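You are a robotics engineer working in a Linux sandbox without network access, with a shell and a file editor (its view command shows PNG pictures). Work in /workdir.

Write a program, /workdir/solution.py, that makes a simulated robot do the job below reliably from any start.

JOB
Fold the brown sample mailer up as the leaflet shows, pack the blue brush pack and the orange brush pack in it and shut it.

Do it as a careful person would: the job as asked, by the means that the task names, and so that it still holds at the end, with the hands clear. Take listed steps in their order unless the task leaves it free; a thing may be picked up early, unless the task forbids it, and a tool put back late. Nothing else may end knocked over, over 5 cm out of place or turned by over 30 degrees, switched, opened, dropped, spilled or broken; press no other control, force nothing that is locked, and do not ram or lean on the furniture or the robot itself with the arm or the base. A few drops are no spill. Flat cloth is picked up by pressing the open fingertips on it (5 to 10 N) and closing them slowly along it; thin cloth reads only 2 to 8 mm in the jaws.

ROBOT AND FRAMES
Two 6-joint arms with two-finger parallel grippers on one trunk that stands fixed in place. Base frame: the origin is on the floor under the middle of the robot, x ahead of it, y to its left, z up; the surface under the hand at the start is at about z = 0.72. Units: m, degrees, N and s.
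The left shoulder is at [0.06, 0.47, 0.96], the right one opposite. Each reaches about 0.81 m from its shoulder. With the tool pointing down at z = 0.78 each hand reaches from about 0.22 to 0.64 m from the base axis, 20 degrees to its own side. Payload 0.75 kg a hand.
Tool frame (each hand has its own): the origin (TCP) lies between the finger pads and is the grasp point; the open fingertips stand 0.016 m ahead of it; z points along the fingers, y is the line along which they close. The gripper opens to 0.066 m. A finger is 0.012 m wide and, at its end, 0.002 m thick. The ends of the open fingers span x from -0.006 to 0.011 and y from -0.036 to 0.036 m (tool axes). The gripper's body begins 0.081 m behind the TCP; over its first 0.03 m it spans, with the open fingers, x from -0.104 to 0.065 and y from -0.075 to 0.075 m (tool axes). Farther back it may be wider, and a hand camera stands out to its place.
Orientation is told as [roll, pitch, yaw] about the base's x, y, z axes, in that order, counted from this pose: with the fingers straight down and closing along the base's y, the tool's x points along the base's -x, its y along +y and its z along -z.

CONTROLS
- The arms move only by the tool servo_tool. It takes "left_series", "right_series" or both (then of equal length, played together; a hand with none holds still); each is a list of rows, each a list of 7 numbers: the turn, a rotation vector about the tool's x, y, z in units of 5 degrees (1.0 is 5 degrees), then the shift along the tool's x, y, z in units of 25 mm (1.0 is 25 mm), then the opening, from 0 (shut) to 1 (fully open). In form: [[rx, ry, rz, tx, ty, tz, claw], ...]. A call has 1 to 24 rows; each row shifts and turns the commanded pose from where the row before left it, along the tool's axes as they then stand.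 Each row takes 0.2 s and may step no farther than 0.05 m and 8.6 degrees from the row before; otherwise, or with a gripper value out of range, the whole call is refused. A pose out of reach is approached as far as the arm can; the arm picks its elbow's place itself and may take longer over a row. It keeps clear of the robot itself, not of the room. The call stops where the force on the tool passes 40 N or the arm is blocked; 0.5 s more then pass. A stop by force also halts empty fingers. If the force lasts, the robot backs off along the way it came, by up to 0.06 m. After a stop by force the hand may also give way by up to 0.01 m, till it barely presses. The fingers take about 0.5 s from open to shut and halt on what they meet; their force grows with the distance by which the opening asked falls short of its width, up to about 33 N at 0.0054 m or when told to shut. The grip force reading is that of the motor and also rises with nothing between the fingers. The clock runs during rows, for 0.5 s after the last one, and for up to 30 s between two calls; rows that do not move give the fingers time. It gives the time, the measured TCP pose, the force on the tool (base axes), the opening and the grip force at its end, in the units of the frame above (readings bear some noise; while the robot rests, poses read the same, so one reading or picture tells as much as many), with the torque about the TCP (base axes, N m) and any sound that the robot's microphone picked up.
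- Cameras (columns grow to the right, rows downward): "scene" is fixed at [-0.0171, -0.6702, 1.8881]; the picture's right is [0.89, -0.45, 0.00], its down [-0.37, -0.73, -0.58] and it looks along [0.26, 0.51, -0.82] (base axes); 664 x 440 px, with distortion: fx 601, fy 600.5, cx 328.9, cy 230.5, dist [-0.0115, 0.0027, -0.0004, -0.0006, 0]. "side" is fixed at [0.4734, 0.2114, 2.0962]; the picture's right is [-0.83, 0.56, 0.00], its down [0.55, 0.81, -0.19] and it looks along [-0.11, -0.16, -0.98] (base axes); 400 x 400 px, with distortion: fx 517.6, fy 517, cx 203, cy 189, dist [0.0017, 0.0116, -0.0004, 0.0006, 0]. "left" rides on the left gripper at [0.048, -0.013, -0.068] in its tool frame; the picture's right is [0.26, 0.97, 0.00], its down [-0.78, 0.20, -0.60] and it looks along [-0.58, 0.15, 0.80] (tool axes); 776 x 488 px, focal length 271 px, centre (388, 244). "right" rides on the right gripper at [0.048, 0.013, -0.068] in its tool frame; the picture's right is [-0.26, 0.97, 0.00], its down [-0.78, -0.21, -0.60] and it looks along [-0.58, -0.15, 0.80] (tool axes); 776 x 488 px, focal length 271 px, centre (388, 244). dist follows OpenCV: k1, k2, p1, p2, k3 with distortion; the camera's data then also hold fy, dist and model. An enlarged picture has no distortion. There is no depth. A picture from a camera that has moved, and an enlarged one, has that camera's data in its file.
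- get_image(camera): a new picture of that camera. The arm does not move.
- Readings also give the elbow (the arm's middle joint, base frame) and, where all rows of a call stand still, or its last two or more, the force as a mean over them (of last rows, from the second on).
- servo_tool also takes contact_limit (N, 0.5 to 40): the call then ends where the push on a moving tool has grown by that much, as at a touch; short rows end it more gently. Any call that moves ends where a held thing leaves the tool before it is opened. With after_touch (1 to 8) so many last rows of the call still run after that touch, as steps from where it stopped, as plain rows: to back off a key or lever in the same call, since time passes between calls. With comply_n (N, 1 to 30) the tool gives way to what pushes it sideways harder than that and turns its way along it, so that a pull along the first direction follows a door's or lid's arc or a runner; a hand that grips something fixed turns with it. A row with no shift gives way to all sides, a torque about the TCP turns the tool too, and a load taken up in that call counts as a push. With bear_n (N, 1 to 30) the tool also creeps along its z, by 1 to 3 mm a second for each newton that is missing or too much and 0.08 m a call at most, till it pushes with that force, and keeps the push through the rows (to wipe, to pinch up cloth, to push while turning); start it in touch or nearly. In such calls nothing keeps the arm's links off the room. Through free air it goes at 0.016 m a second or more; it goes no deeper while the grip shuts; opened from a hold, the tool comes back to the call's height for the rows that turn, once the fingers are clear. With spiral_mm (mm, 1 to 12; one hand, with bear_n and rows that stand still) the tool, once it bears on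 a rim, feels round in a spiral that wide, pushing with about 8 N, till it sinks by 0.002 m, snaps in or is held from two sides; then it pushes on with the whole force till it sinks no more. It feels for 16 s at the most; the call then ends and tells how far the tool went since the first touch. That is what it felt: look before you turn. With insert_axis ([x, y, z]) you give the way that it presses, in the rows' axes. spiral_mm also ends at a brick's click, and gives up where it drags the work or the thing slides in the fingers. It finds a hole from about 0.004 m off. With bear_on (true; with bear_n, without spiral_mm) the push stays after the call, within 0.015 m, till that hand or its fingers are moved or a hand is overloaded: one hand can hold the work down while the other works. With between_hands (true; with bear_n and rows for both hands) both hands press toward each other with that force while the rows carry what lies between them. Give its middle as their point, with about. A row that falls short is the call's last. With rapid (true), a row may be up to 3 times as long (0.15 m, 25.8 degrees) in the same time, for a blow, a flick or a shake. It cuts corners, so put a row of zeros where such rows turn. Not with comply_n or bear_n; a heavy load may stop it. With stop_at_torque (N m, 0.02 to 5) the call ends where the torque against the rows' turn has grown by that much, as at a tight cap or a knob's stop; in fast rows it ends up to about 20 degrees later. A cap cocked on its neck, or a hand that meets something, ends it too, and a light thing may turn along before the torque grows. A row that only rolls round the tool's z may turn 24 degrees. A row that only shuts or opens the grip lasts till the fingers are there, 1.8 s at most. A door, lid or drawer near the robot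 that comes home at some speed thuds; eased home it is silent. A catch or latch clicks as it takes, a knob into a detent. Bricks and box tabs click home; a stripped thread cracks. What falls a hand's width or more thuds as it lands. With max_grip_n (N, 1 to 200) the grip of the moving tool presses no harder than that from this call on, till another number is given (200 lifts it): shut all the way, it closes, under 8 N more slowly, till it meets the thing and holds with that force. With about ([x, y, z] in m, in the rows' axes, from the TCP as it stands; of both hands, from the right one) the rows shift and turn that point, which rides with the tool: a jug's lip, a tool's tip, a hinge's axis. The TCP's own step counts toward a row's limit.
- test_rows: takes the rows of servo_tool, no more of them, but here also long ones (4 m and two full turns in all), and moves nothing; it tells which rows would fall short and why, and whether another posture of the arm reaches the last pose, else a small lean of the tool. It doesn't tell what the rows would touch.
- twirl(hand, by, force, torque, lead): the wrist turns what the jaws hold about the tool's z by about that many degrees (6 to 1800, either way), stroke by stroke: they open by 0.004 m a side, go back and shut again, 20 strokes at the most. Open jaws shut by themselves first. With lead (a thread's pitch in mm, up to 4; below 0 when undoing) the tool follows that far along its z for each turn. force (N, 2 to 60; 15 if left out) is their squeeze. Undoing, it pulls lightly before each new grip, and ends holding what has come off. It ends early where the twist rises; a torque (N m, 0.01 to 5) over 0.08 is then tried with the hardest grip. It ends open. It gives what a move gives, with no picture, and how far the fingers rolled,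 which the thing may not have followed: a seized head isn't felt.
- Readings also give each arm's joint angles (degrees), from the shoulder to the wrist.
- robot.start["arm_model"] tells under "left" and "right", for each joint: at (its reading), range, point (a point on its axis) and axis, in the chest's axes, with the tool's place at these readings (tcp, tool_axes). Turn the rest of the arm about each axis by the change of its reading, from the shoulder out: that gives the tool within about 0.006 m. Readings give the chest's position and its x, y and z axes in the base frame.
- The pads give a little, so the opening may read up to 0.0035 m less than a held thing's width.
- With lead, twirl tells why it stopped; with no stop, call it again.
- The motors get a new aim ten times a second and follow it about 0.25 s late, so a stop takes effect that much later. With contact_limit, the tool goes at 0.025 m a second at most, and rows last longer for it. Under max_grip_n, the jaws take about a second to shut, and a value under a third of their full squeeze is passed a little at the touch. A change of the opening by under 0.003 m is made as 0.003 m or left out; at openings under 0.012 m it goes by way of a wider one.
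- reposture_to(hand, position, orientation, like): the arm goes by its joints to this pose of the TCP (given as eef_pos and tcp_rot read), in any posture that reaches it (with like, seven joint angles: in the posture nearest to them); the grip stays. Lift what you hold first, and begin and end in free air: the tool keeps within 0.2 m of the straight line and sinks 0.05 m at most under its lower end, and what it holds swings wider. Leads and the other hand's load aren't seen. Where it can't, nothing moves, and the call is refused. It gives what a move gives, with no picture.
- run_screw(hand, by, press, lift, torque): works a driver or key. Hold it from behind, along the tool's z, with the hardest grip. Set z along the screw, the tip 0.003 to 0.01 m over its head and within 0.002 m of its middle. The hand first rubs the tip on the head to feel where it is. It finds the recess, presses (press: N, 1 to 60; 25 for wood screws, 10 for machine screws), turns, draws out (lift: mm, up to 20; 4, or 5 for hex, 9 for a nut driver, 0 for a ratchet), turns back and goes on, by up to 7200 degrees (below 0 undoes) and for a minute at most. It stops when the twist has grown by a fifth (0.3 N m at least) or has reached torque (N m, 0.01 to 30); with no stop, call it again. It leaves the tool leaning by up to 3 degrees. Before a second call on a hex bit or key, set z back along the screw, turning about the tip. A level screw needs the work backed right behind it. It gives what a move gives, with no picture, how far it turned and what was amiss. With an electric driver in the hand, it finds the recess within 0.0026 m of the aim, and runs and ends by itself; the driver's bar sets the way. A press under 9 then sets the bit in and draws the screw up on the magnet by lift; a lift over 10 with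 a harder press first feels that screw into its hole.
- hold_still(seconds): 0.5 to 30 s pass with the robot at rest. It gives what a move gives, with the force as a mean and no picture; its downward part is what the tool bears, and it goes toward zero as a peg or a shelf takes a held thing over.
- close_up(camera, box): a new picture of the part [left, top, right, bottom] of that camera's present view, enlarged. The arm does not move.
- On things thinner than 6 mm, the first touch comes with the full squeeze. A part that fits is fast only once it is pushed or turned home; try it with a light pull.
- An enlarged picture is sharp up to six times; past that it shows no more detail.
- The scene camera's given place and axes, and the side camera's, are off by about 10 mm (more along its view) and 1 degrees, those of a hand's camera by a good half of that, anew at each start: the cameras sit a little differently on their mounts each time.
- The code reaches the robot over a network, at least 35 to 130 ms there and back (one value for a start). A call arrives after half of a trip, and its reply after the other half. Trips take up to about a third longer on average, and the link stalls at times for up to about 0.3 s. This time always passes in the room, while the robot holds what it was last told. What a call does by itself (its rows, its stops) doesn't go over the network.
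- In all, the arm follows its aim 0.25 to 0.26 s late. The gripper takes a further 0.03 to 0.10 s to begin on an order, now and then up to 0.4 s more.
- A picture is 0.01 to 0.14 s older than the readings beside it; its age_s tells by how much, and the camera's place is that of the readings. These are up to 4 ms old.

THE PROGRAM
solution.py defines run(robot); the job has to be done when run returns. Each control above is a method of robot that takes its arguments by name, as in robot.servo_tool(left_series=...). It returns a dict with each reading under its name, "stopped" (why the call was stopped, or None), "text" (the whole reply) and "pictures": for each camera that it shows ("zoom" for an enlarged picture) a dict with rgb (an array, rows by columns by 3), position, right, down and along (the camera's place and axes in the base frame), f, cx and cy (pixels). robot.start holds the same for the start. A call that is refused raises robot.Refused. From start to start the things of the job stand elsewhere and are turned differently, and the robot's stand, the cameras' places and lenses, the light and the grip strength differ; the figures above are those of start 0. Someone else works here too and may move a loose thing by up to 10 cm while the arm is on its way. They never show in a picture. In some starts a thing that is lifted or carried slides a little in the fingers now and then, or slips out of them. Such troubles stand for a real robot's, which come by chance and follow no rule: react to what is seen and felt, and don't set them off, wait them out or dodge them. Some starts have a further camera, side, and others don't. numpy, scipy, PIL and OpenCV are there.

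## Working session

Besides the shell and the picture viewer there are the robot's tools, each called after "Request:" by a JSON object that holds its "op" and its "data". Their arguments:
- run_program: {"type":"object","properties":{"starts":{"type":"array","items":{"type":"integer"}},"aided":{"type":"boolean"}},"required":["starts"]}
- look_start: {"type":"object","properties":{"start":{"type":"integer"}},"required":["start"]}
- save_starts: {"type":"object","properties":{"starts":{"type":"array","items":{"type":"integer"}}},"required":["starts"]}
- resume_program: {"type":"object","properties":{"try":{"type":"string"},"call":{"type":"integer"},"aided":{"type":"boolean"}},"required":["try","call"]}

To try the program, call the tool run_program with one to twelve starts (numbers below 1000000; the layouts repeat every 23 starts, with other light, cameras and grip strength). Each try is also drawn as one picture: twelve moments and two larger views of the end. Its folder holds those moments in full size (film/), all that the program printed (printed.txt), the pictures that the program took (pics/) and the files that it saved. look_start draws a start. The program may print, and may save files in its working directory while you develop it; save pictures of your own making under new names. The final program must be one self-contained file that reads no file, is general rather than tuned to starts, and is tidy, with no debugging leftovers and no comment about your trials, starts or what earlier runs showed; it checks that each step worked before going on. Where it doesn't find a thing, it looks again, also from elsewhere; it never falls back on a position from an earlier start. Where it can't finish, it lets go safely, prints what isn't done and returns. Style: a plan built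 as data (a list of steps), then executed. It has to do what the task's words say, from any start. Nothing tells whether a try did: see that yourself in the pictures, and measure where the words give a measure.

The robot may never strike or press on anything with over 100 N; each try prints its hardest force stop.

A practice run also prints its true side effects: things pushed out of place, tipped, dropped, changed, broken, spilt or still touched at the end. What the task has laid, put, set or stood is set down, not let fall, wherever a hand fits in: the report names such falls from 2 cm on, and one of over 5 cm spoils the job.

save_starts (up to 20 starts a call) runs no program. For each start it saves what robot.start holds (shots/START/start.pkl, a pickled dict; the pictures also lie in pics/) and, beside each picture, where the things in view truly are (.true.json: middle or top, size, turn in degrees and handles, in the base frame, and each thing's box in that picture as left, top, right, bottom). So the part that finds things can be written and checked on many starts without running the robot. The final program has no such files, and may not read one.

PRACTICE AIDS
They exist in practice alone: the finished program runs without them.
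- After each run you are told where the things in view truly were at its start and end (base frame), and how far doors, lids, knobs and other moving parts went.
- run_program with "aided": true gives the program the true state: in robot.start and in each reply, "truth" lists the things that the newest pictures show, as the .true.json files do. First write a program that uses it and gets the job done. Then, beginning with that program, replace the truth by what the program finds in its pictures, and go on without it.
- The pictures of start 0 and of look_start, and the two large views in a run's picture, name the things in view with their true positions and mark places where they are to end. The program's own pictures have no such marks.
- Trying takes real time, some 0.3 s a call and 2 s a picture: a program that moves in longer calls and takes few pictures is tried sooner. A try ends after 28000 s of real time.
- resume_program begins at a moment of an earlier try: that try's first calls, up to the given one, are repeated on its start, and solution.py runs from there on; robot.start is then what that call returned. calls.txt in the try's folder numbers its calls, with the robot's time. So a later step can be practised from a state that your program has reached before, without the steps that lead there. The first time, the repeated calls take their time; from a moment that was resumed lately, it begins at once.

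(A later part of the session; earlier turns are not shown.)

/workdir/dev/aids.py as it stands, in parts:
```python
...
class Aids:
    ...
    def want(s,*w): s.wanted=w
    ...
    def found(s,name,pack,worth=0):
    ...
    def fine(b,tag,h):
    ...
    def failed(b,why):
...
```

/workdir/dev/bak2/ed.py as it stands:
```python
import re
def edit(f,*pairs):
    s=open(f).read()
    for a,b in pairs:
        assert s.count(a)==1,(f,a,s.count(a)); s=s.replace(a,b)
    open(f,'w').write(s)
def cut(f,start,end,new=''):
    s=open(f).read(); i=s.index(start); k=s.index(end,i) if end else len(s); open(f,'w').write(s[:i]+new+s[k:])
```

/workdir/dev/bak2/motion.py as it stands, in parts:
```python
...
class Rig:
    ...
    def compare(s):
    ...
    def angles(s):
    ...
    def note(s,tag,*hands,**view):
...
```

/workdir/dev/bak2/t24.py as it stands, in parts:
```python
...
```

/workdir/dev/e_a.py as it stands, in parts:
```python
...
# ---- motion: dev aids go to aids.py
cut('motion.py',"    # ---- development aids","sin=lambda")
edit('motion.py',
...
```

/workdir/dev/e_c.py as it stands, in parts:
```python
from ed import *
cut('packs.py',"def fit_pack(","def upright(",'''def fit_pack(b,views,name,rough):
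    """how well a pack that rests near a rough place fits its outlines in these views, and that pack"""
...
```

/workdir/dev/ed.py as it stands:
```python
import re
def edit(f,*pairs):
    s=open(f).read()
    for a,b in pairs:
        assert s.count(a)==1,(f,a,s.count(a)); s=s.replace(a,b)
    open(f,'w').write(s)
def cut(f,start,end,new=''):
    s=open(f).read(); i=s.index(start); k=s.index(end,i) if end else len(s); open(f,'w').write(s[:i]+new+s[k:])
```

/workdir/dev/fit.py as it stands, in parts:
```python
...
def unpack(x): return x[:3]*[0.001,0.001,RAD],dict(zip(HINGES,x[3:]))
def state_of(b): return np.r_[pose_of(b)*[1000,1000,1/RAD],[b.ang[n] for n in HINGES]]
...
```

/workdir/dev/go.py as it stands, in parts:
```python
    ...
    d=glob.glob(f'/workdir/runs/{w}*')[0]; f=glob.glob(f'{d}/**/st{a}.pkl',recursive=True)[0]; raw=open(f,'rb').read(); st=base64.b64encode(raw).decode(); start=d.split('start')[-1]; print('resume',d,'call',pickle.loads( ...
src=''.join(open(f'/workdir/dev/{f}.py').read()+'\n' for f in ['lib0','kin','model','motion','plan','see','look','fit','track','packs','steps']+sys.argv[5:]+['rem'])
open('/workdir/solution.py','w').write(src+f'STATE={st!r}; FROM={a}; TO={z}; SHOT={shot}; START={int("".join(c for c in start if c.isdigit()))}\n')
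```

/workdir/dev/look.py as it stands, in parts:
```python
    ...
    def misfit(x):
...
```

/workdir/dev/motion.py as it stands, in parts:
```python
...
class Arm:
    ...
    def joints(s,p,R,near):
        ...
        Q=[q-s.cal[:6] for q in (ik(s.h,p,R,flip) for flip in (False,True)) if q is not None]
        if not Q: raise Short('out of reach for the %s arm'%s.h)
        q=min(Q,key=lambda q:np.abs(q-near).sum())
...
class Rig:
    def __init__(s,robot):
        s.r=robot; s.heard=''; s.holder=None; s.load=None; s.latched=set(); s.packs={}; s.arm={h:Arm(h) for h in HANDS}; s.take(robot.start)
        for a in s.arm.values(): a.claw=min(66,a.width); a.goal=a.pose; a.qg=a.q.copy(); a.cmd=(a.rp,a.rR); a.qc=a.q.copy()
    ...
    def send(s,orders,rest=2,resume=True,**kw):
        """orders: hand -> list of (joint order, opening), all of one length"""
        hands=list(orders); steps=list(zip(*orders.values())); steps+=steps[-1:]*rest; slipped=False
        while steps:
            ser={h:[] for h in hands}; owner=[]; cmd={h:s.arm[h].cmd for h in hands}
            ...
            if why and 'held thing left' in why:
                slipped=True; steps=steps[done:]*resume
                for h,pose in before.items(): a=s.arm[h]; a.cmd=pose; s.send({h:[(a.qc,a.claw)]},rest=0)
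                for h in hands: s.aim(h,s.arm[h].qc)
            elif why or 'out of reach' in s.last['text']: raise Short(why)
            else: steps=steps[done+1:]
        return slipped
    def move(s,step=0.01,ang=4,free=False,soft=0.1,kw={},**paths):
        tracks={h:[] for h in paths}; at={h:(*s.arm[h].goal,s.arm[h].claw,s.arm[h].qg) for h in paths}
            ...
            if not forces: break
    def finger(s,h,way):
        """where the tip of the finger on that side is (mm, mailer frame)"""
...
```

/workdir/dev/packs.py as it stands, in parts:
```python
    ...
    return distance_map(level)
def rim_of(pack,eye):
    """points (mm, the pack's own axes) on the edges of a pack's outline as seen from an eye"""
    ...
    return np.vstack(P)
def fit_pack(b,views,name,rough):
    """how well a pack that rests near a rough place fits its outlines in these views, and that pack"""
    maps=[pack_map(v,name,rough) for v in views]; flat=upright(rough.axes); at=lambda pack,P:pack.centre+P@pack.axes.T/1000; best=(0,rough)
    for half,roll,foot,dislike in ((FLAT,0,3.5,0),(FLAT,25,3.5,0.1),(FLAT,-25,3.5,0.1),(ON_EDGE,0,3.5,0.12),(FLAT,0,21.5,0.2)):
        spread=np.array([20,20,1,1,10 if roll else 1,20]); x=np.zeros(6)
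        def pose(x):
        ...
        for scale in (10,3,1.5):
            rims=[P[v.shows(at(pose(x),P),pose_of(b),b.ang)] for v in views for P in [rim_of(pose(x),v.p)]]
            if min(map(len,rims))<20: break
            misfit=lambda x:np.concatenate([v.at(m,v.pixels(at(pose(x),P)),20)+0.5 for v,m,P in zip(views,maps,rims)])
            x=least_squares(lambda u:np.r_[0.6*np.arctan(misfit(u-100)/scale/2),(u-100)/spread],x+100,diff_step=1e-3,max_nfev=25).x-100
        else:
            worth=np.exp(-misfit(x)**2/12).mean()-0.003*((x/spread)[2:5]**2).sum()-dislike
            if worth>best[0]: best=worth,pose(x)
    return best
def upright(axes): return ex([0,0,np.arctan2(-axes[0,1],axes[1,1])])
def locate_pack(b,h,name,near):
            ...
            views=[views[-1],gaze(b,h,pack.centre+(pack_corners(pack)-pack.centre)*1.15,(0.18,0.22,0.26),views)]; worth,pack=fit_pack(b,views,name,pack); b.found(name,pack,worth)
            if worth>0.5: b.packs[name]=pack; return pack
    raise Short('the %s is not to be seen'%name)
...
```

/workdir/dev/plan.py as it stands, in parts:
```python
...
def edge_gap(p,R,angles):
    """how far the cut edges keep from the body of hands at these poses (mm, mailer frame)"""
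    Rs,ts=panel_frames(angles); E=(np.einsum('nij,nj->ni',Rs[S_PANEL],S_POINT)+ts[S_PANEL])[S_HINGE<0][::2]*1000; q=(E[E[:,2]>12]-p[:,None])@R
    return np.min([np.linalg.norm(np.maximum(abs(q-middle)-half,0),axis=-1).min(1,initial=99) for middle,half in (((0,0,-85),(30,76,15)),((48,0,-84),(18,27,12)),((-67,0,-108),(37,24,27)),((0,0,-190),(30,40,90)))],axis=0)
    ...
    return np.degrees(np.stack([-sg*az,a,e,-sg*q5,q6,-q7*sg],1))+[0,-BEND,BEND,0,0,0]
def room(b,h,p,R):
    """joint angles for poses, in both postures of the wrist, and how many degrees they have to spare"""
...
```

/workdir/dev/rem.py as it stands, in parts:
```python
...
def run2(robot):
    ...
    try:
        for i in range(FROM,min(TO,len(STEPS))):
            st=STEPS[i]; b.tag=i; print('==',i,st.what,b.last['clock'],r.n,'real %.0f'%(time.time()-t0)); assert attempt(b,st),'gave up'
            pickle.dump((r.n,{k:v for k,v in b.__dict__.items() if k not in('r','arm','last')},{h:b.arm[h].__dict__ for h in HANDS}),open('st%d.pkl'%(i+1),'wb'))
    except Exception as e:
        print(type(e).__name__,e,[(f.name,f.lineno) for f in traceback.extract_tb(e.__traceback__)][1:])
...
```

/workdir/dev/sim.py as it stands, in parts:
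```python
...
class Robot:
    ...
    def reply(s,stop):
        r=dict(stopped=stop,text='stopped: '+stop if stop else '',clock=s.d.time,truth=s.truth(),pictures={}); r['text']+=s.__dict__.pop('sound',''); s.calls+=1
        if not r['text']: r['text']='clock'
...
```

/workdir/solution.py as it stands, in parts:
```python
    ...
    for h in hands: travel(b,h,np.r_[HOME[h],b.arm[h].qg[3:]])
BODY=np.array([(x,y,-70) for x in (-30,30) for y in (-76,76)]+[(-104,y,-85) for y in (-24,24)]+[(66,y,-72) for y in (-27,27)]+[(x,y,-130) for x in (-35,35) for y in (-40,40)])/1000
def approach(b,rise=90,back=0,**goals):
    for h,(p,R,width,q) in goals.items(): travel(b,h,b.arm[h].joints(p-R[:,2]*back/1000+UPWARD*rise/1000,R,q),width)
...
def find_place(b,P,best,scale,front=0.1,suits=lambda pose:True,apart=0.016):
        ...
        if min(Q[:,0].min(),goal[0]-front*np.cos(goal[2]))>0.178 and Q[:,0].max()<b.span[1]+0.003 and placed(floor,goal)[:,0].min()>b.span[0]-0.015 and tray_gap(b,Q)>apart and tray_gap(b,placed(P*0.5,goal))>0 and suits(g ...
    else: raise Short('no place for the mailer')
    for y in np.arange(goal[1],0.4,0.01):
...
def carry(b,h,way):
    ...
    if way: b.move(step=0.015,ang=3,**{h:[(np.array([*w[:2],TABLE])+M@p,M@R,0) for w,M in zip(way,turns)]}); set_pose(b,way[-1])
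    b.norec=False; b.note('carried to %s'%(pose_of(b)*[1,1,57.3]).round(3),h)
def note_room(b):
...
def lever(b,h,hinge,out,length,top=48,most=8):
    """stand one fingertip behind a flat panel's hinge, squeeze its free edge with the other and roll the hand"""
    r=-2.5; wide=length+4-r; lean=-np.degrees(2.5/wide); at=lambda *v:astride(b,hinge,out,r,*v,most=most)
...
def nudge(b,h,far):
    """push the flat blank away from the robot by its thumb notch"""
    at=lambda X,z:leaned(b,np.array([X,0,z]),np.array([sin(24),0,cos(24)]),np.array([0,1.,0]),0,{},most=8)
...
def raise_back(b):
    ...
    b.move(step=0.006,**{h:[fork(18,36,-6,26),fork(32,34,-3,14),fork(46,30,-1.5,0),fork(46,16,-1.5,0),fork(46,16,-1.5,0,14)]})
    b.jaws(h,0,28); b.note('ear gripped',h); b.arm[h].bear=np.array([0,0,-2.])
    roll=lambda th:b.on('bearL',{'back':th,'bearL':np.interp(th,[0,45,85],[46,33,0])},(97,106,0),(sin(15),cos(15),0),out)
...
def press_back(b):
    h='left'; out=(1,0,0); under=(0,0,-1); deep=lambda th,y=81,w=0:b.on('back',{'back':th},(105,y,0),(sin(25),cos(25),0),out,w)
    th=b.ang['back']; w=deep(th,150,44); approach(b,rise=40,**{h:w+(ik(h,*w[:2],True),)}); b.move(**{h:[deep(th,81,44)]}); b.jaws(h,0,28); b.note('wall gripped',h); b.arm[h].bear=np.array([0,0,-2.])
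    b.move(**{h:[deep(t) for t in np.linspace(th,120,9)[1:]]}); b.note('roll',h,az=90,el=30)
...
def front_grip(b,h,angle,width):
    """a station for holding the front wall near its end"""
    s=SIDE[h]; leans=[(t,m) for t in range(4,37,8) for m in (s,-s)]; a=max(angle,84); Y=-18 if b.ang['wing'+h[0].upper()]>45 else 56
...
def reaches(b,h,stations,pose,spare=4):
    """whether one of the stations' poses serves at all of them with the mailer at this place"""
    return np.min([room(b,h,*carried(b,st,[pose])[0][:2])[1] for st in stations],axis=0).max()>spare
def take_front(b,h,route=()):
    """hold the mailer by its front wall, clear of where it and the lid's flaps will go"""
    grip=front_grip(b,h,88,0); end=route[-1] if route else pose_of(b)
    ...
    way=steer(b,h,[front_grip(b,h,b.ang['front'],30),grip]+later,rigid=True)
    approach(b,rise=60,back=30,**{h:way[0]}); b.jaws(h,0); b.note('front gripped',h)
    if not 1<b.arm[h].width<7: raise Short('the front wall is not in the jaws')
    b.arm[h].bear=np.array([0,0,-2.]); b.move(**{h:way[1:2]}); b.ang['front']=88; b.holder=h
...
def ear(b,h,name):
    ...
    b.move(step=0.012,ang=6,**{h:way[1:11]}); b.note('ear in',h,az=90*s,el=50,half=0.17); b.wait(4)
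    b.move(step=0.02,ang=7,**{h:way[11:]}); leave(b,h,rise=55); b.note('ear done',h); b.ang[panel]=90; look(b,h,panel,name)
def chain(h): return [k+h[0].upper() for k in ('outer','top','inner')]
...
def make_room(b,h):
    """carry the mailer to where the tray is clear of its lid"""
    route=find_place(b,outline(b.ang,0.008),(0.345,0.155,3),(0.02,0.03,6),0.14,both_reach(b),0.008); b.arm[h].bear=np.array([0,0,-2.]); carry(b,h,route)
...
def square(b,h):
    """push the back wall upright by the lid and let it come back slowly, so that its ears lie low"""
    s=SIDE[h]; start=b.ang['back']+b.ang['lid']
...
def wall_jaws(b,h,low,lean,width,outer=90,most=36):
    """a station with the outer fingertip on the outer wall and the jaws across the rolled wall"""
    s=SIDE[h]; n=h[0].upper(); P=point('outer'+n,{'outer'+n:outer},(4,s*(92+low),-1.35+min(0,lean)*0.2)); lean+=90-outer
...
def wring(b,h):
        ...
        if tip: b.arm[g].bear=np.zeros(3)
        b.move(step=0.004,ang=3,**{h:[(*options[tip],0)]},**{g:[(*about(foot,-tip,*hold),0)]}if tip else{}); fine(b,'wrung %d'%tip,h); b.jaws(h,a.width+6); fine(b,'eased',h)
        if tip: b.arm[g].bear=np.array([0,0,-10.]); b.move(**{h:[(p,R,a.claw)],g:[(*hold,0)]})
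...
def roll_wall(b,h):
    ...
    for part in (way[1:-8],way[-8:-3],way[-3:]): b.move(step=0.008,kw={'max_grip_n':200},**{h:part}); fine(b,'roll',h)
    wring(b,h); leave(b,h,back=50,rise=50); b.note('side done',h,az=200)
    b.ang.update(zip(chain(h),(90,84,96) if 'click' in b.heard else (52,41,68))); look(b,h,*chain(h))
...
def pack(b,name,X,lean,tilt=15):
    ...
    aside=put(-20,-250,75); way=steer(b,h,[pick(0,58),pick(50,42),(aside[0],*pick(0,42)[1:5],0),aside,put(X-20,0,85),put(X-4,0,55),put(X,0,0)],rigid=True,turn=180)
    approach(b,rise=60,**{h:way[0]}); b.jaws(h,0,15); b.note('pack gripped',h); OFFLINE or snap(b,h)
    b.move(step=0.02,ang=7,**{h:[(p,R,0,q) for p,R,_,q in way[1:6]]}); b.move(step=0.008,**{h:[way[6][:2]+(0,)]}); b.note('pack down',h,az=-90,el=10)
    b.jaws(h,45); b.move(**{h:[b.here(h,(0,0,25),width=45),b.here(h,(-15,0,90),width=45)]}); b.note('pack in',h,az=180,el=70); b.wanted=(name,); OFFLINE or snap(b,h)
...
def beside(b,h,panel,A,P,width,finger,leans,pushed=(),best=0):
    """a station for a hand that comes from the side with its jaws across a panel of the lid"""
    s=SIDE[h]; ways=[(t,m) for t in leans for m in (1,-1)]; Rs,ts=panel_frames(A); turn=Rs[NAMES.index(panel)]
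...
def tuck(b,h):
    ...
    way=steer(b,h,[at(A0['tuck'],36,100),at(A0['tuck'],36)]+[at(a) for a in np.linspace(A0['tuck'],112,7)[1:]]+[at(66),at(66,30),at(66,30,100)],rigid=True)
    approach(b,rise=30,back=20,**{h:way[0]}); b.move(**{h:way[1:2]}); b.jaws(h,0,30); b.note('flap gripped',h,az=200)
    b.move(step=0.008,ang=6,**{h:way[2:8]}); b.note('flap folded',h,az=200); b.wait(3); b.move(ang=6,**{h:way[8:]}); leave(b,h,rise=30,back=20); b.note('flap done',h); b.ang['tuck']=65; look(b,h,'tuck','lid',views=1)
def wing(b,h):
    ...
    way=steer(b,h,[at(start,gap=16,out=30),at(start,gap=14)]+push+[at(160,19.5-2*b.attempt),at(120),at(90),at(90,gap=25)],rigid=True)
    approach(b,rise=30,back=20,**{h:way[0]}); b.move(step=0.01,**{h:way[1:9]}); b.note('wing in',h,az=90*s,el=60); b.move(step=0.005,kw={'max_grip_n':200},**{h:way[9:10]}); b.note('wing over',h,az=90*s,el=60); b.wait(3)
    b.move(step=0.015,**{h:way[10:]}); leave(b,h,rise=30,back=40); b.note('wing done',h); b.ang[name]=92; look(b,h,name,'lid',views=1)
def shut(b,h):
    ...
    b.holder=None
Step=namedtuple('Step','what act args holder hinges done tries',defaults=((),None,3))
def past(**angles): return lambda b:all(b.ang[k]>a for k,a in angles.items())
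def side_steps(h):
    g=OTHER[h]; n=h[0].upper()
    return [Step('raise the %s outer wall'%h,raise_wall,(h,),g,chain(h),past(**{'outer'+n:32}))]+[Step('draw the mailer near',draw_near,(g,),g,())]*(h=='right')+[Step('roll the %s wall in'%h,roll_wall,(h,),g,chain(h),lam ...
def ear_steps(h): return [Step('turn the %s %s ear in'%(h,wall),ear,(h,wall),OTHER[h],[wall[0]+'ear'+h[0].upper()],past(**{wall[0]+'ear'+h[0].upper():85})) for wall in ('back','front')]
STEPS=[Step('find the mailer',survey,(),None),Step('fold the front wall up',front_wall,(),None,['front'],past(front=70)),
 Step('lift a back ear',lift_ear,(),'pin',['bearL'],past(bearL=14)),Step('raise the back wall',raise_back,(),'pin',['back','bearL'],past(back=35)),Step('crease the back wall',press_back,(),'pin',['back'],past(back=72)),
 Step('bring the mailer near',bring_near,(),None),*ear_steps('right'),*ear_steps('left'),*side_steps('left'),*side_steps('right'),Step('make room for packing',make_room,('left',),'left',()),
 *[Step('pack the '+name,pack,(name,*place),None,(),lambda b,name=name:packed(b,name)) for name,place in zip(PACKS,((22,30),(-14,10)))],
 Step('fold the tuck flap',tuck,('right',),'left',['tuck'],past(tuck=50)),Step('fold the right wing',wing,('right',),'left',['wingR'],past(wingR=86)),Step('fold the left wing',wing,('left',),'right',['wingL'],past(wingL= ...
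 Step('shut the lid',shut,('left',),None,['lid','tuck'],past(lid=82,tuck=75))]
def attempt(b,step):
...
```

View /workdir/pics/m.png

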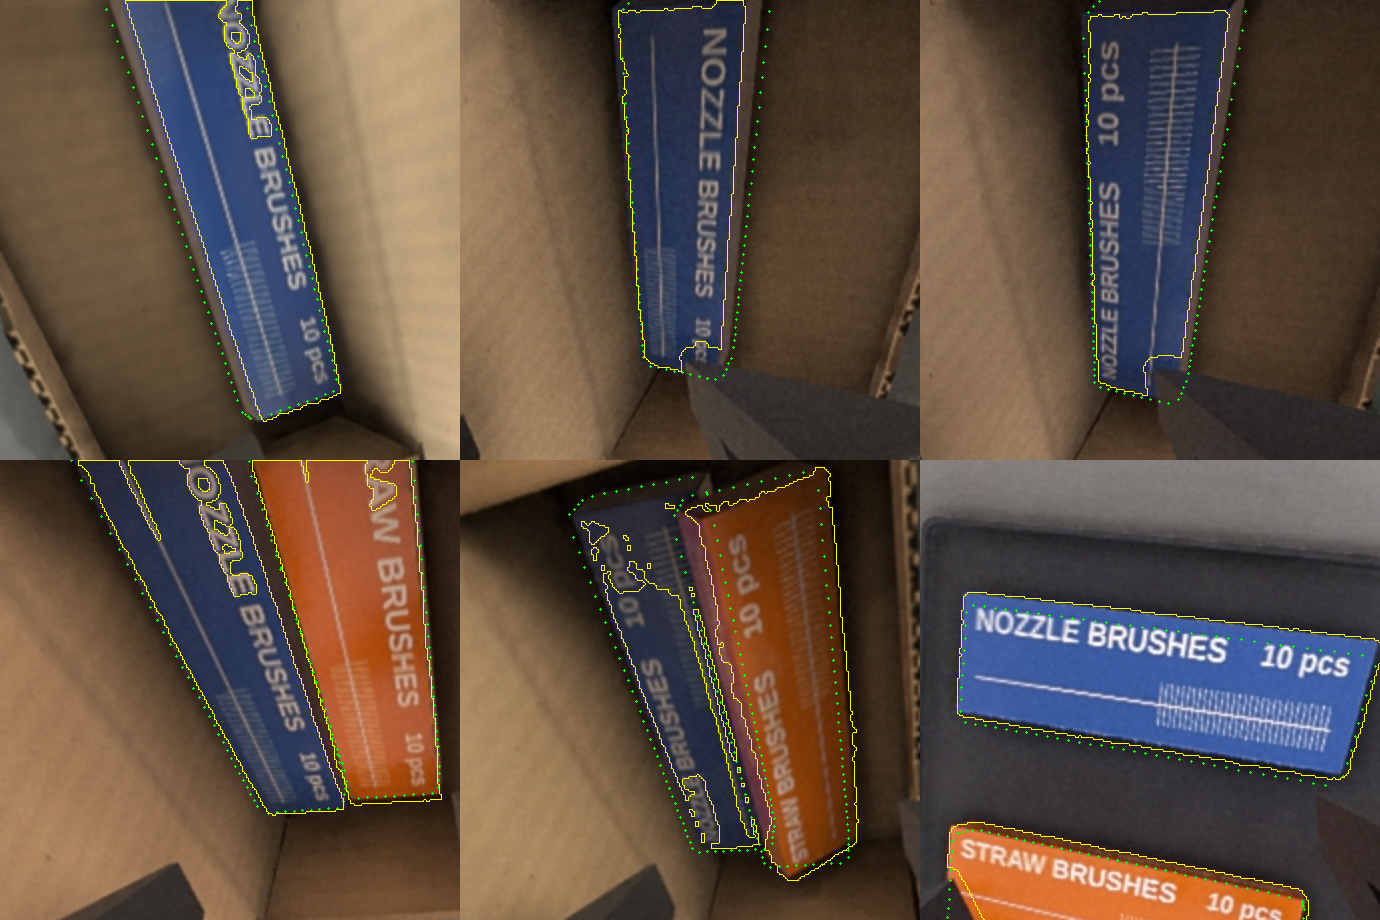

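```bash
cd /workdir/dev && cat > e_d.py <<'EOF'
from ed import *
cut('packs.py',"def rim_of(","def fit_pack(",'''def top_rim(half):
    """points (mm, the pack's own axes) on the edges of a pack's top face"""
    x,y,z=half; return np.vstack([block((-x,x),np.arange(3-y,y-2,5),(z,)),block(np.arange(3-x,x-2,3),(-y,y),(z,))])
def outline_misfit(view,distance,pack,P):
    """how far (px) a coloured outline lies inside a pack's top edge or outside its foot; its glossy sides may or may not show the colour"""
    top,foot=[view.at(distance,view.pixels(pack.centre+Q@pack.axes.T/1000),0)+0.5 for Q in (P,P*[1,1,-1])]
    return np.maximum(top,0)+np.minimum(np.maximum(top,foot),0)
''')
edit('packs.py',("for P in [rim_of(pose(x),v.p)]]","for P in [top_rim(half)]]"),("v.at(m,v.pixels(at(pose(x),P)),20)+0.5 for","outline_misfit(v,m,pose(x),P) for"),("(FLAT,25,3.5,0.1),(FLAT,-25,3.5,0.1),(ON_EDGE,0,3.5,0.12)","(FLAT,28,3.5,0.12),(FLAT,-28,3.5,0.12),(ON_EDGE,0,3.5,0.15)"),("10 if roll else 1","4 if roll else 1"))
EOF
python3 e_d.py && python3 t24.py | cut -c1-120 | sed 's/ at \[[^]]*\]//'
```

```text
23 400 w66 0.2s   blue b tilt 0  0.92 err [-1. -3. -0.] yaw 0.3 true tilt 0
23 400 w66 0.4s   orange tilt 0  0.97 err [ 0. -1. -0.] yaw 0.2 true tilt 0
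23 421 w66 0.2s   blue b tilt 0  0.98 err [-0. -1.  4.] yaw -0.2 true tilt 0
23 432 w45 0.2s   blue b tilt 0  0.99 err [-2.  0.  0.] yaw 0.8 true tilt 0
23 439 w66 0.2s   orange tilt 0  0.93 err [ 1. -1.  0.] yaw -0.2 true tilt 0
23 450 w45 0.3s   blue b tilt 0  0.98 err [-2.  1.  0.] yaw 0.3 true tilt 0
23 450 w45 0.6s   orange tilt 0  0.99 err [1. 3. 1.] yaw -0.5 true tilt 0
25 434 w66 0.2s   blue b tilt 0  0.81 err [ 0. -3.  0.] yaw -0.2 true tilt 0
25 434 w66 0.5s   orange tilt 27  0.84 err [-1. -2.  7.] yaw 0.5 true tilt 0
25 446 w45 0.4s   blue b tilt 0  0.99 err [-0. -1.  0.] yaw 0.1 true tilt 0
25 446 w45 0.7s   orange tilt 0  0.87 err [-4. 13. -1.] yaw 14.1 true tilt 0
25 454 w66 0.1s   blue b tilt 0  1.00 err [ -13. -598.    1.] yaw -6.9 true tilt 0
25 454 w66 0.3s   orange tilt 27  0.81 err [-0. -2.  7.] yaw -0.3 true tilt 0
25 466 w45 0.2s   blue b tilt 0  0.91 err [ 1. -2.  0.] yaw 0.4 true tilt 0
25 466 w45 0.5s   orange tilt 28  0.87 err [-0.  1.  0.] yaw 0.3 true tilt 28
27 395 w66 0.2s   blue b tilt 28  0.85 err [-5.  1.  7.] yaw 0.4 true tilt 0
27 395 w66 0.4s   orange tilt 0  0.81 err [-2. -2. -0.] yaw 1.0 true tilt 0
27 407 w45 0.2s   blue b tilt 0  0.90 err [-3. -2.  0.] yaw 1.0 true tilt 0
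27 414 w66 0.2s   orange tilt 28  0.84 err [-4. -0.  7.] yaw 0.4 true tilt 0
27 426 w45 0.2s   blue b tilt 0 edge 0.62 err [-3. -0. 10.] yaw 1.4 true tilt 0
27 426 w45 0.4s   orange tilt 30  0.83 err [-3.  1. -1.] yaw 0.2 true tilt 36
31 442 w66 0.2s   blue b tilt 27  0.80 err [ 3. -0.  7.] yaw 0.1 true tilt 0
31 442 w66 0.4s   orange tilt 0  0.87 err [ 3. -1.  0.] yaw 0.1 true tilt 0
31 453 w45 0.2s   blue b tilt 0  0.96 err [-0. -1.  0.] yaw 0.4 true tilt 0
31 460 w66 0.1s   blue b tilt 0  1.00 err [ 131. -558.    1.] yaw 48.2 true tilt 0
31 460 w66 0.3s   orange tilt 0  0.83 err [3. 3. 0.] yaw 0.3 true tilt 0
31 471 w44 0.2s   blue b tilt 0  0.99 err [ 1. -1.  0.] yaw 0.7 true tilt 0
31 471 w44 0.4s   orange tilt 28  0.86 err [ 1. -0.  8.] yaw 0.1 true tilt 0
34 412 w66 0.2s   blue b tilt 0  0.88 err [-1. -1.  0.] yaw 0.4 true tilt 0
34 412 w66 0.4s   orange tilt 0  0.92 err [-1. -0. -0.] yaw 1.0 true tilt 0
34 423 w45 0.4s   blue b tilt 0  0.99 err [ 2. -2.  0.] yaw -0.1 true tilt 0
34 423 w45 0.6s   orange tilt 27  0.87 err [-3. 23.  7.] yaw 13.5 true tilt 0
34 431 w66 0.2s   blue b tilt 28  0.39 err [  47. -589.    8.] yaw 30.9 true tilt 0
34 431 w66 0.4s   orange tilt 0  0.87 err [ 1. -0.  0.] yaw 0.7 true tilt 0
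34 443 w45 0.2s   blue b tilt 0  0.93 err [0. 1. 0.] yaw 0.1 true tilt 0
34 443 w45 0.5s   orange tilt 0  1.00 err [2. 4. 0.] yaw 0.7 true tilt 0
45 454 w66 0.4s   blue b tilt 0  0.83 err [ 6. -2. -0.] yaw 0.4 true tilt 0
45 454 w66 0.6s   orange tilt 0  0.86 err [ 4. -1.  0.] yaw 0.2 true tilt 0
45 466 w45 0.2s   blue b tilt 0  0.96 err [ 1. -1.  0.] yaw 0.4 true tilt 0
45 474 w66 0.2s   orange tilt 0  0.84 err [ 4. -2.  0.] yaw 0.1 true tilt 0
45 486 w45 0.3s   blue b tilt 0  0.96 err [ 1. -1.  0.] yaw -0.1 true tilt 0
45 486 w45 0.5s   orange tilt 0  0.99 err [2. 3. 1.] yaw -0.3 true tilt 0
```

```bash
cd /workdir/dev && cat > e_e.py <<'EOF'
from ed import *
cut('motion.py',"    def move(","    def finger(",'''    def move(s,h,way,step=0.01,ang=4,free=False,other=None,**options):
        """go straight through waypoints (position, axes, opening and perhaps joint angles); the other hand may go along"""
        paths={h:way,**({OTHER[h]:other} if other else {})}; tracks={h:[] for h in paths}; at={h:(*s.arm[h].goal,s.arm[h].claw,s.arm[h].qg) for h in paths}
        for points in zip(*paths.values()):
            to={h:(*w[:3],s.arm[h].joints(*w[:2],w[3] if len(w)>3 else at[h][3])) for h,w in zip(paths,points)}
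            n=int(1+max(max(np.linalg.norm(p1-p)/step,np.degrees(np.linalg.norm(rv(R.T@R1)))/ang,abs(c1-c)/2000/step,abs(q1-q).max()/10) for (p,R,c,q),(p1,R1,c1,q1) in zip(at.values(),to.values())))
            for h in paths:
                tracks[h]+=[(s.arm[h].between(at[h],to[h],u),at[h][2]+(to[h][2]-at[h][2])*u) for u in np.arange(1,n+1)/n]
            at=to
        orders={h:[] for h in paths}
        for h in paths:
            a=s.arm[h]; was=a.qg if a.bear.any() else a.q; a.goal=at[h][:2]; a.qg=at[h][3]
            for q,c in tracks[h]:
                a.side=np.clip(a.side+(q-was)/0.1,-1,1); was=q; orders[h].append((a.order(q),c))
        s.send(orders,**options)
        if free: a.offset+=0.3*np.clip(a.q-a.qg,-0.4,0.4)*(abs(a.side)>0.99)
    def here(s,h,shift=(0,0,0),back=0,width=None):
        """a waypoint beside the present one: shifted (mm, mailer axes) and drawn back along the fingers"""
        a=s.arm[h]; p,R=a.goal; return p+(s.M@shift-R[:,2]*back)/1000,R,a.claw if width is None else width
    def settle(s,h,within=0.001):
        """correct what the hand lacks of its goal in free air"""
        for _ in range(4):
            if np.linalg.norm(s.arm[h].pose[0]-s.arm[h].goal[0])>within: s.move(h,[s.here(h)],free=True)
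    def bear(s,h,force):
        """from the next move on, bear down with about this force"""
        s.arm[h].bear=-force*UPWARD
    def press(s,h,force,tries=5):
        """lean on what the fingertips meet, with about this force (base axes)"""
        a=s.arm[h]; a.bear=np.array(force,float)
        for _ in range(tries):
            was=a.pose[0]; a.side=np.clip(load(h,a.q,a.bear)/0.4,-1,1); s.send({h:[(a.order(a.q),a.claw)]}); a.goal=a.pose; a.qg=a.q.copy()
            if (a.pose[0]-was)@unit(force)<0.0006: break
''')
edit('motion.py',("s.load=None; s.latched=set();","s.load=None; s.seen=None; s.target=None; s.astray=False; s.attempt=0; s.latched=set();"),
("; slipped=False\n","\n"),("slipped=True; steps=","steps="),("        return slipped\n",""),
("raise Short(why)\n","raise Short(why or 'out of reach')\n"))
edit('packs.py',("    for half,roll,foot,dislike in ((FLAT,0,3.5,0),(FLAT,28,3.5,0.12),(FLAT,-28,3.5,0.12),(ON_EDGE,0,3.5,0.15),(FLAT,0,21.5,0.2)):",
"    for half,roll,foot,dislike in [(FLAT,0,3.5,0),(ON_EDGE,0,3.5,0.15),(FLAT,0,21.5,0.2)]+[(FLAT,roll,3.5,0.12) for roll in (28,-28) if over_floor(b,rough)]:"),
("""misfit=lambda x:np.concatenate([outline_misfit(v,m,pose(x),P) for v,m,P in zip(views,maps,rims)])""","misfits=lambda x:[outline_misfit(v,m,pose(x),P) for v,m,P in zip(views,maps,rims)]"),
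("np.arctan(misfit(u-100)/scale/2)","np.arctan(np.concatenate(misfits(u-100))/scale/2)"),
("np.exp(-misfit(x)**2/12).mean()","min(np.exp(-r**2/18).mean() for r in misfits(x))"),
("def upright(axes):","def over_floor(b,pack): return (abs((pack.centre-b.c)@b.M)[:2]<[0.05,0.085]).all()\ndef upright(axes):"),
("if worth>0.5:","if worth>0.45:"))
EOF
python3 e_e.py && cat > steps.py <<'EOF'
HOME={'left':np.array([5,-15,105.]),'right':np.array([30,-5,95.])}
def home(b,*hands):
    """take hands up and aside"""
    for h in hands: travel(b,h,np.r_[HOME[h],b.arm[h].qg[3:]])
def hover(b,h,goal,rise,back=0):
    """travel to a pose above a waypoint and behind it (mm)"""
    p,R,width,q=goal; travel(b,h,b.arm[h].joints(p-R[:,2]*back/1000+UPWARD*rise/1000,R,q),width)
def approach(b,h,goal,rise,back=0):
    """come down to a waypoint, once a mailer that no hand holds is seen to be in its place"""
    hover(b,h,goal,rise,back); p,R,width,_=goal
    if not b.holder: glance(b,h)
    b.move(h,[(p-R[:,2]*back/1000,R,width)]*(back>0)+[goal],step=0.02,free=True)
def leave(b,h,rise,back=0):
    """draw a hand back along its fingers, then up (mm)"""
    b.bear(h,0); b.move(h,[b.here(h,back=back)]*(back>0)+[b.here(h,(0,0,rise),back)],step=0.02)
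def shut_jaws(way):
    """the same waypoints with the jaws told to shut"""
    return [(p,R,0,*q) for p,R,_,*q in way]
def outline(angles,below=0.035):
    """the cut edges near the table (m, mailer frame)"""
    Rs,ts=panel_frames(angles); P=np.einsum('nij,nj->ni',Rs[S_PANEL],S_POINT)+ts[S_PANEL]
    return P[(S_HINGE<0)&(P[:,2]<below),:2]
def pose_of(b): return np.array([*b.c[:2],rv(b.M)[2]])
def set_pose(b,pose): b.M,b.c=turned(pose)
def tray_gap(b,P):
    """how far points keep from the tray"""
    q=(P-b.tray[:2])@ex([0,0,b.tray[2]])[:2,:2]
    return np.linalg.norm(np.maximum(abs(q)-[0.085,0.095],0),axis=1).min()
def find_place(b,P,best,scale,front,suits=lambda pose:True,apart=0.016):
    """a route for an outline to the clear place that is nearest to the best one for the arms"""
    start=pose_of(b); floor=np.array(PANELS['floor'][3])/1000; gap=min(apart-0.001,tray_gap(b,placed(P,start))-0.002)
    grid=np.stack(np.meshgrid(np.arange(0.29,0.47,0.005),np.arange(-0.04,0.36,0.01),np.arange(-40,21,2)),-1).reshape(-1,3)
    for goal in grid[np.argsort((((grid-best)/scale)**2).sum(1))]*[1,1,RAD]:
        Q=placed(P,goal)
        if min(Q[:,0].min(),goal[0]-front*np.cos(goal[2]))>0.178 and Q[:,0].max()<b.span[1]+0.003 and placed(floor,goal)[:,0].min()>b.span[0]-0.015 and tray_gap(b,Q)>apart and tray_gap(b,placed(P*0.5,goal))>0 and suits(goal): break
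    else: raise Short('no place for the mailer')
    for y in np.arange(goal[1],0.4,0.01):
        via=np.array([goal[0],y,goal[2]])
        if all(tray_gap(b,placed(P,start+(via-start)*u))>gap for u in np.linspace(0,1,15)): break
    return [p+(q-p)*u for p,q in ((start,via),(via,goal)) for u in np.arange(1,7)/6 if np.abs(q-p).max()>1e-3]
def carry(b,h,route,force=2):
    """slide the held mailer along a route"""
    p,R=b.arm[h].goal; p,R=(p-b.c)@b.M,b.M.T@R; b.target=route[-1] if route else pose_of(b); b.bear(h,force)
    if route: b.move(h,[(c+M@p,M@R,0) for M,c in map(turned,route)],step=0.015,ang=3)
    set_pose(b,b.target); b.note('carried to %s'%(pose_of(b)*[1,1,57.3]).round(3),h)
def arrived(b):
    """whether the mailer was seen where it was carried to"""
    return b.target is not None and (abs(pose_of(b)-b.target)<np.array([0.02,0.025,8*RAD])*(1+0.3*b.attempt)).all()
def note_room(b):
    """take the strip of table that the flat blank spans as the room to work in; the leaflet stands behind it"""
    x=placed(outline({}),pose_of(b))[:,0]; b.span=x.min(),x.max()+0.008; b.leaflet=x.max()+0.015,b.c[1]
def find_blank(b):
    """look over the table with either hand till the flat mailer is seen"""
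    seen=[]; middle=b.c
    for h,aside in (('left',0),('right',-0.1),('left',0.15),('right',-0.3)):
        seen.append(gaze(b,h,patch(middle+[0,aside,0],(0.18,0.26)),(0.4,0.46,0.52),seen)); view=seen[-1]
        pose,match,share=locate(view,view.brown,OUTLINES,TABLE,middle+[0,aside,0],0.22,np.arange(-60,61,3)*RAD,0.006); b.note('   blank %s %.2f %.2f'%((pose*[1,1,57.3]).round(3),match,share))
        if match>0.7 and share>0.4: set_pose(b,pose); return note_room(b)
        home(b,h)
    raise Short('the flat mailer is not to be seen')
def survey(b):
    """find the flat mailer and the tray, and calibrate both arms on the mailer"""
    b.ang=dict.fromkeys(HINGES,0); b.seen=None; b.tray=np.array([0.47,-0.2,0]); b.leaflet=0.52,0.2; set_pose(b,(0.38,0.2,0))
    for h,a in b.arm.items(): a.cal=np.zeros(12); a.shots=[]; a.cast=None; b.swing(h,np.r_[HOME[h],0,90,45]); b.jaws(h,66)
    find_blank(b)
    for h in HANDS: gather(b,h,7); note_room(b); home(b,h)
    locate_tray(b); home(b,'right'); gather(b,'left',1); note_room(b); b.compare()
    if shots_apart(b)>6+2*b.attempt: raise Short('the pictures of the mailer disagree')
    b.seen=state_of(b)
def astride(b,hinge,out,r,roll,width,z=0,most=8):
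    """a station with one fingertip at a hinge and the hand rolled away from the panel"""
    hinge,out=np.array([*hinge,0.]),np.array([*out,0.])
    return leaned(b,hinge+out*r+UPWARD*(2.7+2*sin(max(roll,0))+z),UPWARD*cos(roll)-out*sin(roll),-out*cos(roll)-UPWARD*sin(roll),width,dict.fromkeys(('front','fearL','fearR'),0),most=most,scale=8)
def unbite(b,h):
    """slip the jaws off a panel that they have squeezed up"""
    a=b.arm[h]; a.goal=a.pose; a.qg=a.q.copy(); a.claw=max(0,a.width-2); b.bear(h,0)
    b.move(h,[b.here(h,(0,0,2)),b.here(h,(0,0,5)),b.here(h,(0,0,9),0,min(66,a.claw+9)),b.here(h,(0,0,14),8,66),b.here(h,(0,0,18),22,66)]); b.note('let go',h)
def lever(b,h,hinge,out,length,top=48,most=8):
    """stand one fingertip behind a flat panel's hinge, squeeze its free edge with the other and roll the hand"""
    r=-2.5; wide=length+4-r; lean=-np.degrees(2.5/wide); at=lambda *v:astride(b,hinge,out,r,*v,most=most)
    way=steer(b,h,[at(lean,wide,5),at(lean,wide,-0.5)]+[at(a,length-r-1) for a in np.linspace(0,top,5)[1:]],rigid=True)
    approach(b,h,way[0],60); b.settle(h); b.move(h,way[1:2],step=0.002)
    b.press(h,(0,0,-20),1); b.note('pressed',h); b.jaws(h,0,18); b.note('bite',h)
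    b.move(h,shut_jaws(way[2:]),step=0.004,ang=2,resume=False); b.note('rolled',h); b.wait(2); unbite(b,h)
def crimp(b,h,hinge,route):
    """close the jaws astride the lifted front wall till it stands pinched between them"""
    a=b.arm[h]; out=(-1,0); wide=min(66,62.4*cos(b.ang['front'])+10); at=lambda *v:astride(b,hinge,out,-2,*v)
    way=steer(b,h,[at(0,wide,z) for z in (35,5)]+[at(roll,wide) for roll in range(0,41,10)]+carried(b,at(0,0),route[2::3])+carried(b,at(42,0),route[-1:]),rigid=True)
    approach(b,h,way[0],40); b.move(h,way[1:2],free=True); b.settle(h); b.move(h,way[2:3],step=0.002); b.press(h,(0,0,-8),1); b.note('pressed',h)
    def opened(w,width): p,R=w[:2]; return p-R[:,1]*np.sign(R[:,1]@b.M@[*out,0])*(wide-width)/2000,R,width
    for w in way[2:7]:
        was=np.inf
        while a.width<was-2.5:
            was=a.width; b.move(h,[opened(w,max(0,was-6.5))],step=0.004,ang=3,resume=False,max_grip_n=25); b.note('crimp',h)
            if a.width<6: b.jaws(h,0,30); b.move(h,[opened(way[2],0)]); return True
    b.wait(2); unbite(b,h); return False
def nudge(b,h,far):
    """push the flat blank away from the robot by its thumb notch"""
    at=lambda X,z:leaned(b,np.array([X,0,z]),np.array([sin(24),0,cos(24)]),np.array([0,1.,0]),0,{},most=8)
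    way=steer(b,h,[at(-115,8),at(-115,1),at(-109+far,1)],rigid=True)
    approach(b,h,way[0],60); b.settle(h,0.002); b.move(h,way[1:2],step=0.003); b.press(h,(0,0,-3),1); b.note('down',h)
    b.move(h,[b.here(h,(6+far,0,0))],step=0.004); b.note('nudged',h); b.move(h,[b.here(h,(-3,0,4))]); leave(b,h,60); b.c=b.c+b.M[:,0]*far/1000; look(b,h)
def front_wall(b,h):
    """lever the front wall off the table, pinch it upright, slide the blank clear by it and crease it"""
    hinge=-51.5,-42 if pose_of(b)[2]>0 else 42; notch=(-51.5,0),(-1,0); at=lambda *v:astride(b,hinge,(-1,0),*v)
    for _ in range(3):
        lack=max(0.181-(p[:,None]+BODY@R.transpose(0,2,1))[...,0].min(1).max() for p,R,*_ in (astride(b,*notch,-2.5,-2.5,60),at(-2,0,66)))
        if lack>0: nudge(b,h,min(1000*lack+4,18))
    b.span=b.span[0],max(b.span[1],placed(outline({}),pose_of(b))[:,0].max()); route=lambda:find_place(b,outline({'front':85}),(0.335,0.18,-2),(0.02,0.03,4),0.145)
    for _ in range(6):
        if b.ang['front']<14: lever(b,h,*notch,53.5,most=16)
        elif crimp(b,h,hinge,route()): break
        leave(b,h,50); b.ang['front']=max(b.ang['front'],24); look(b,h,'front')
    else: raise Short('the front wall does not come up')
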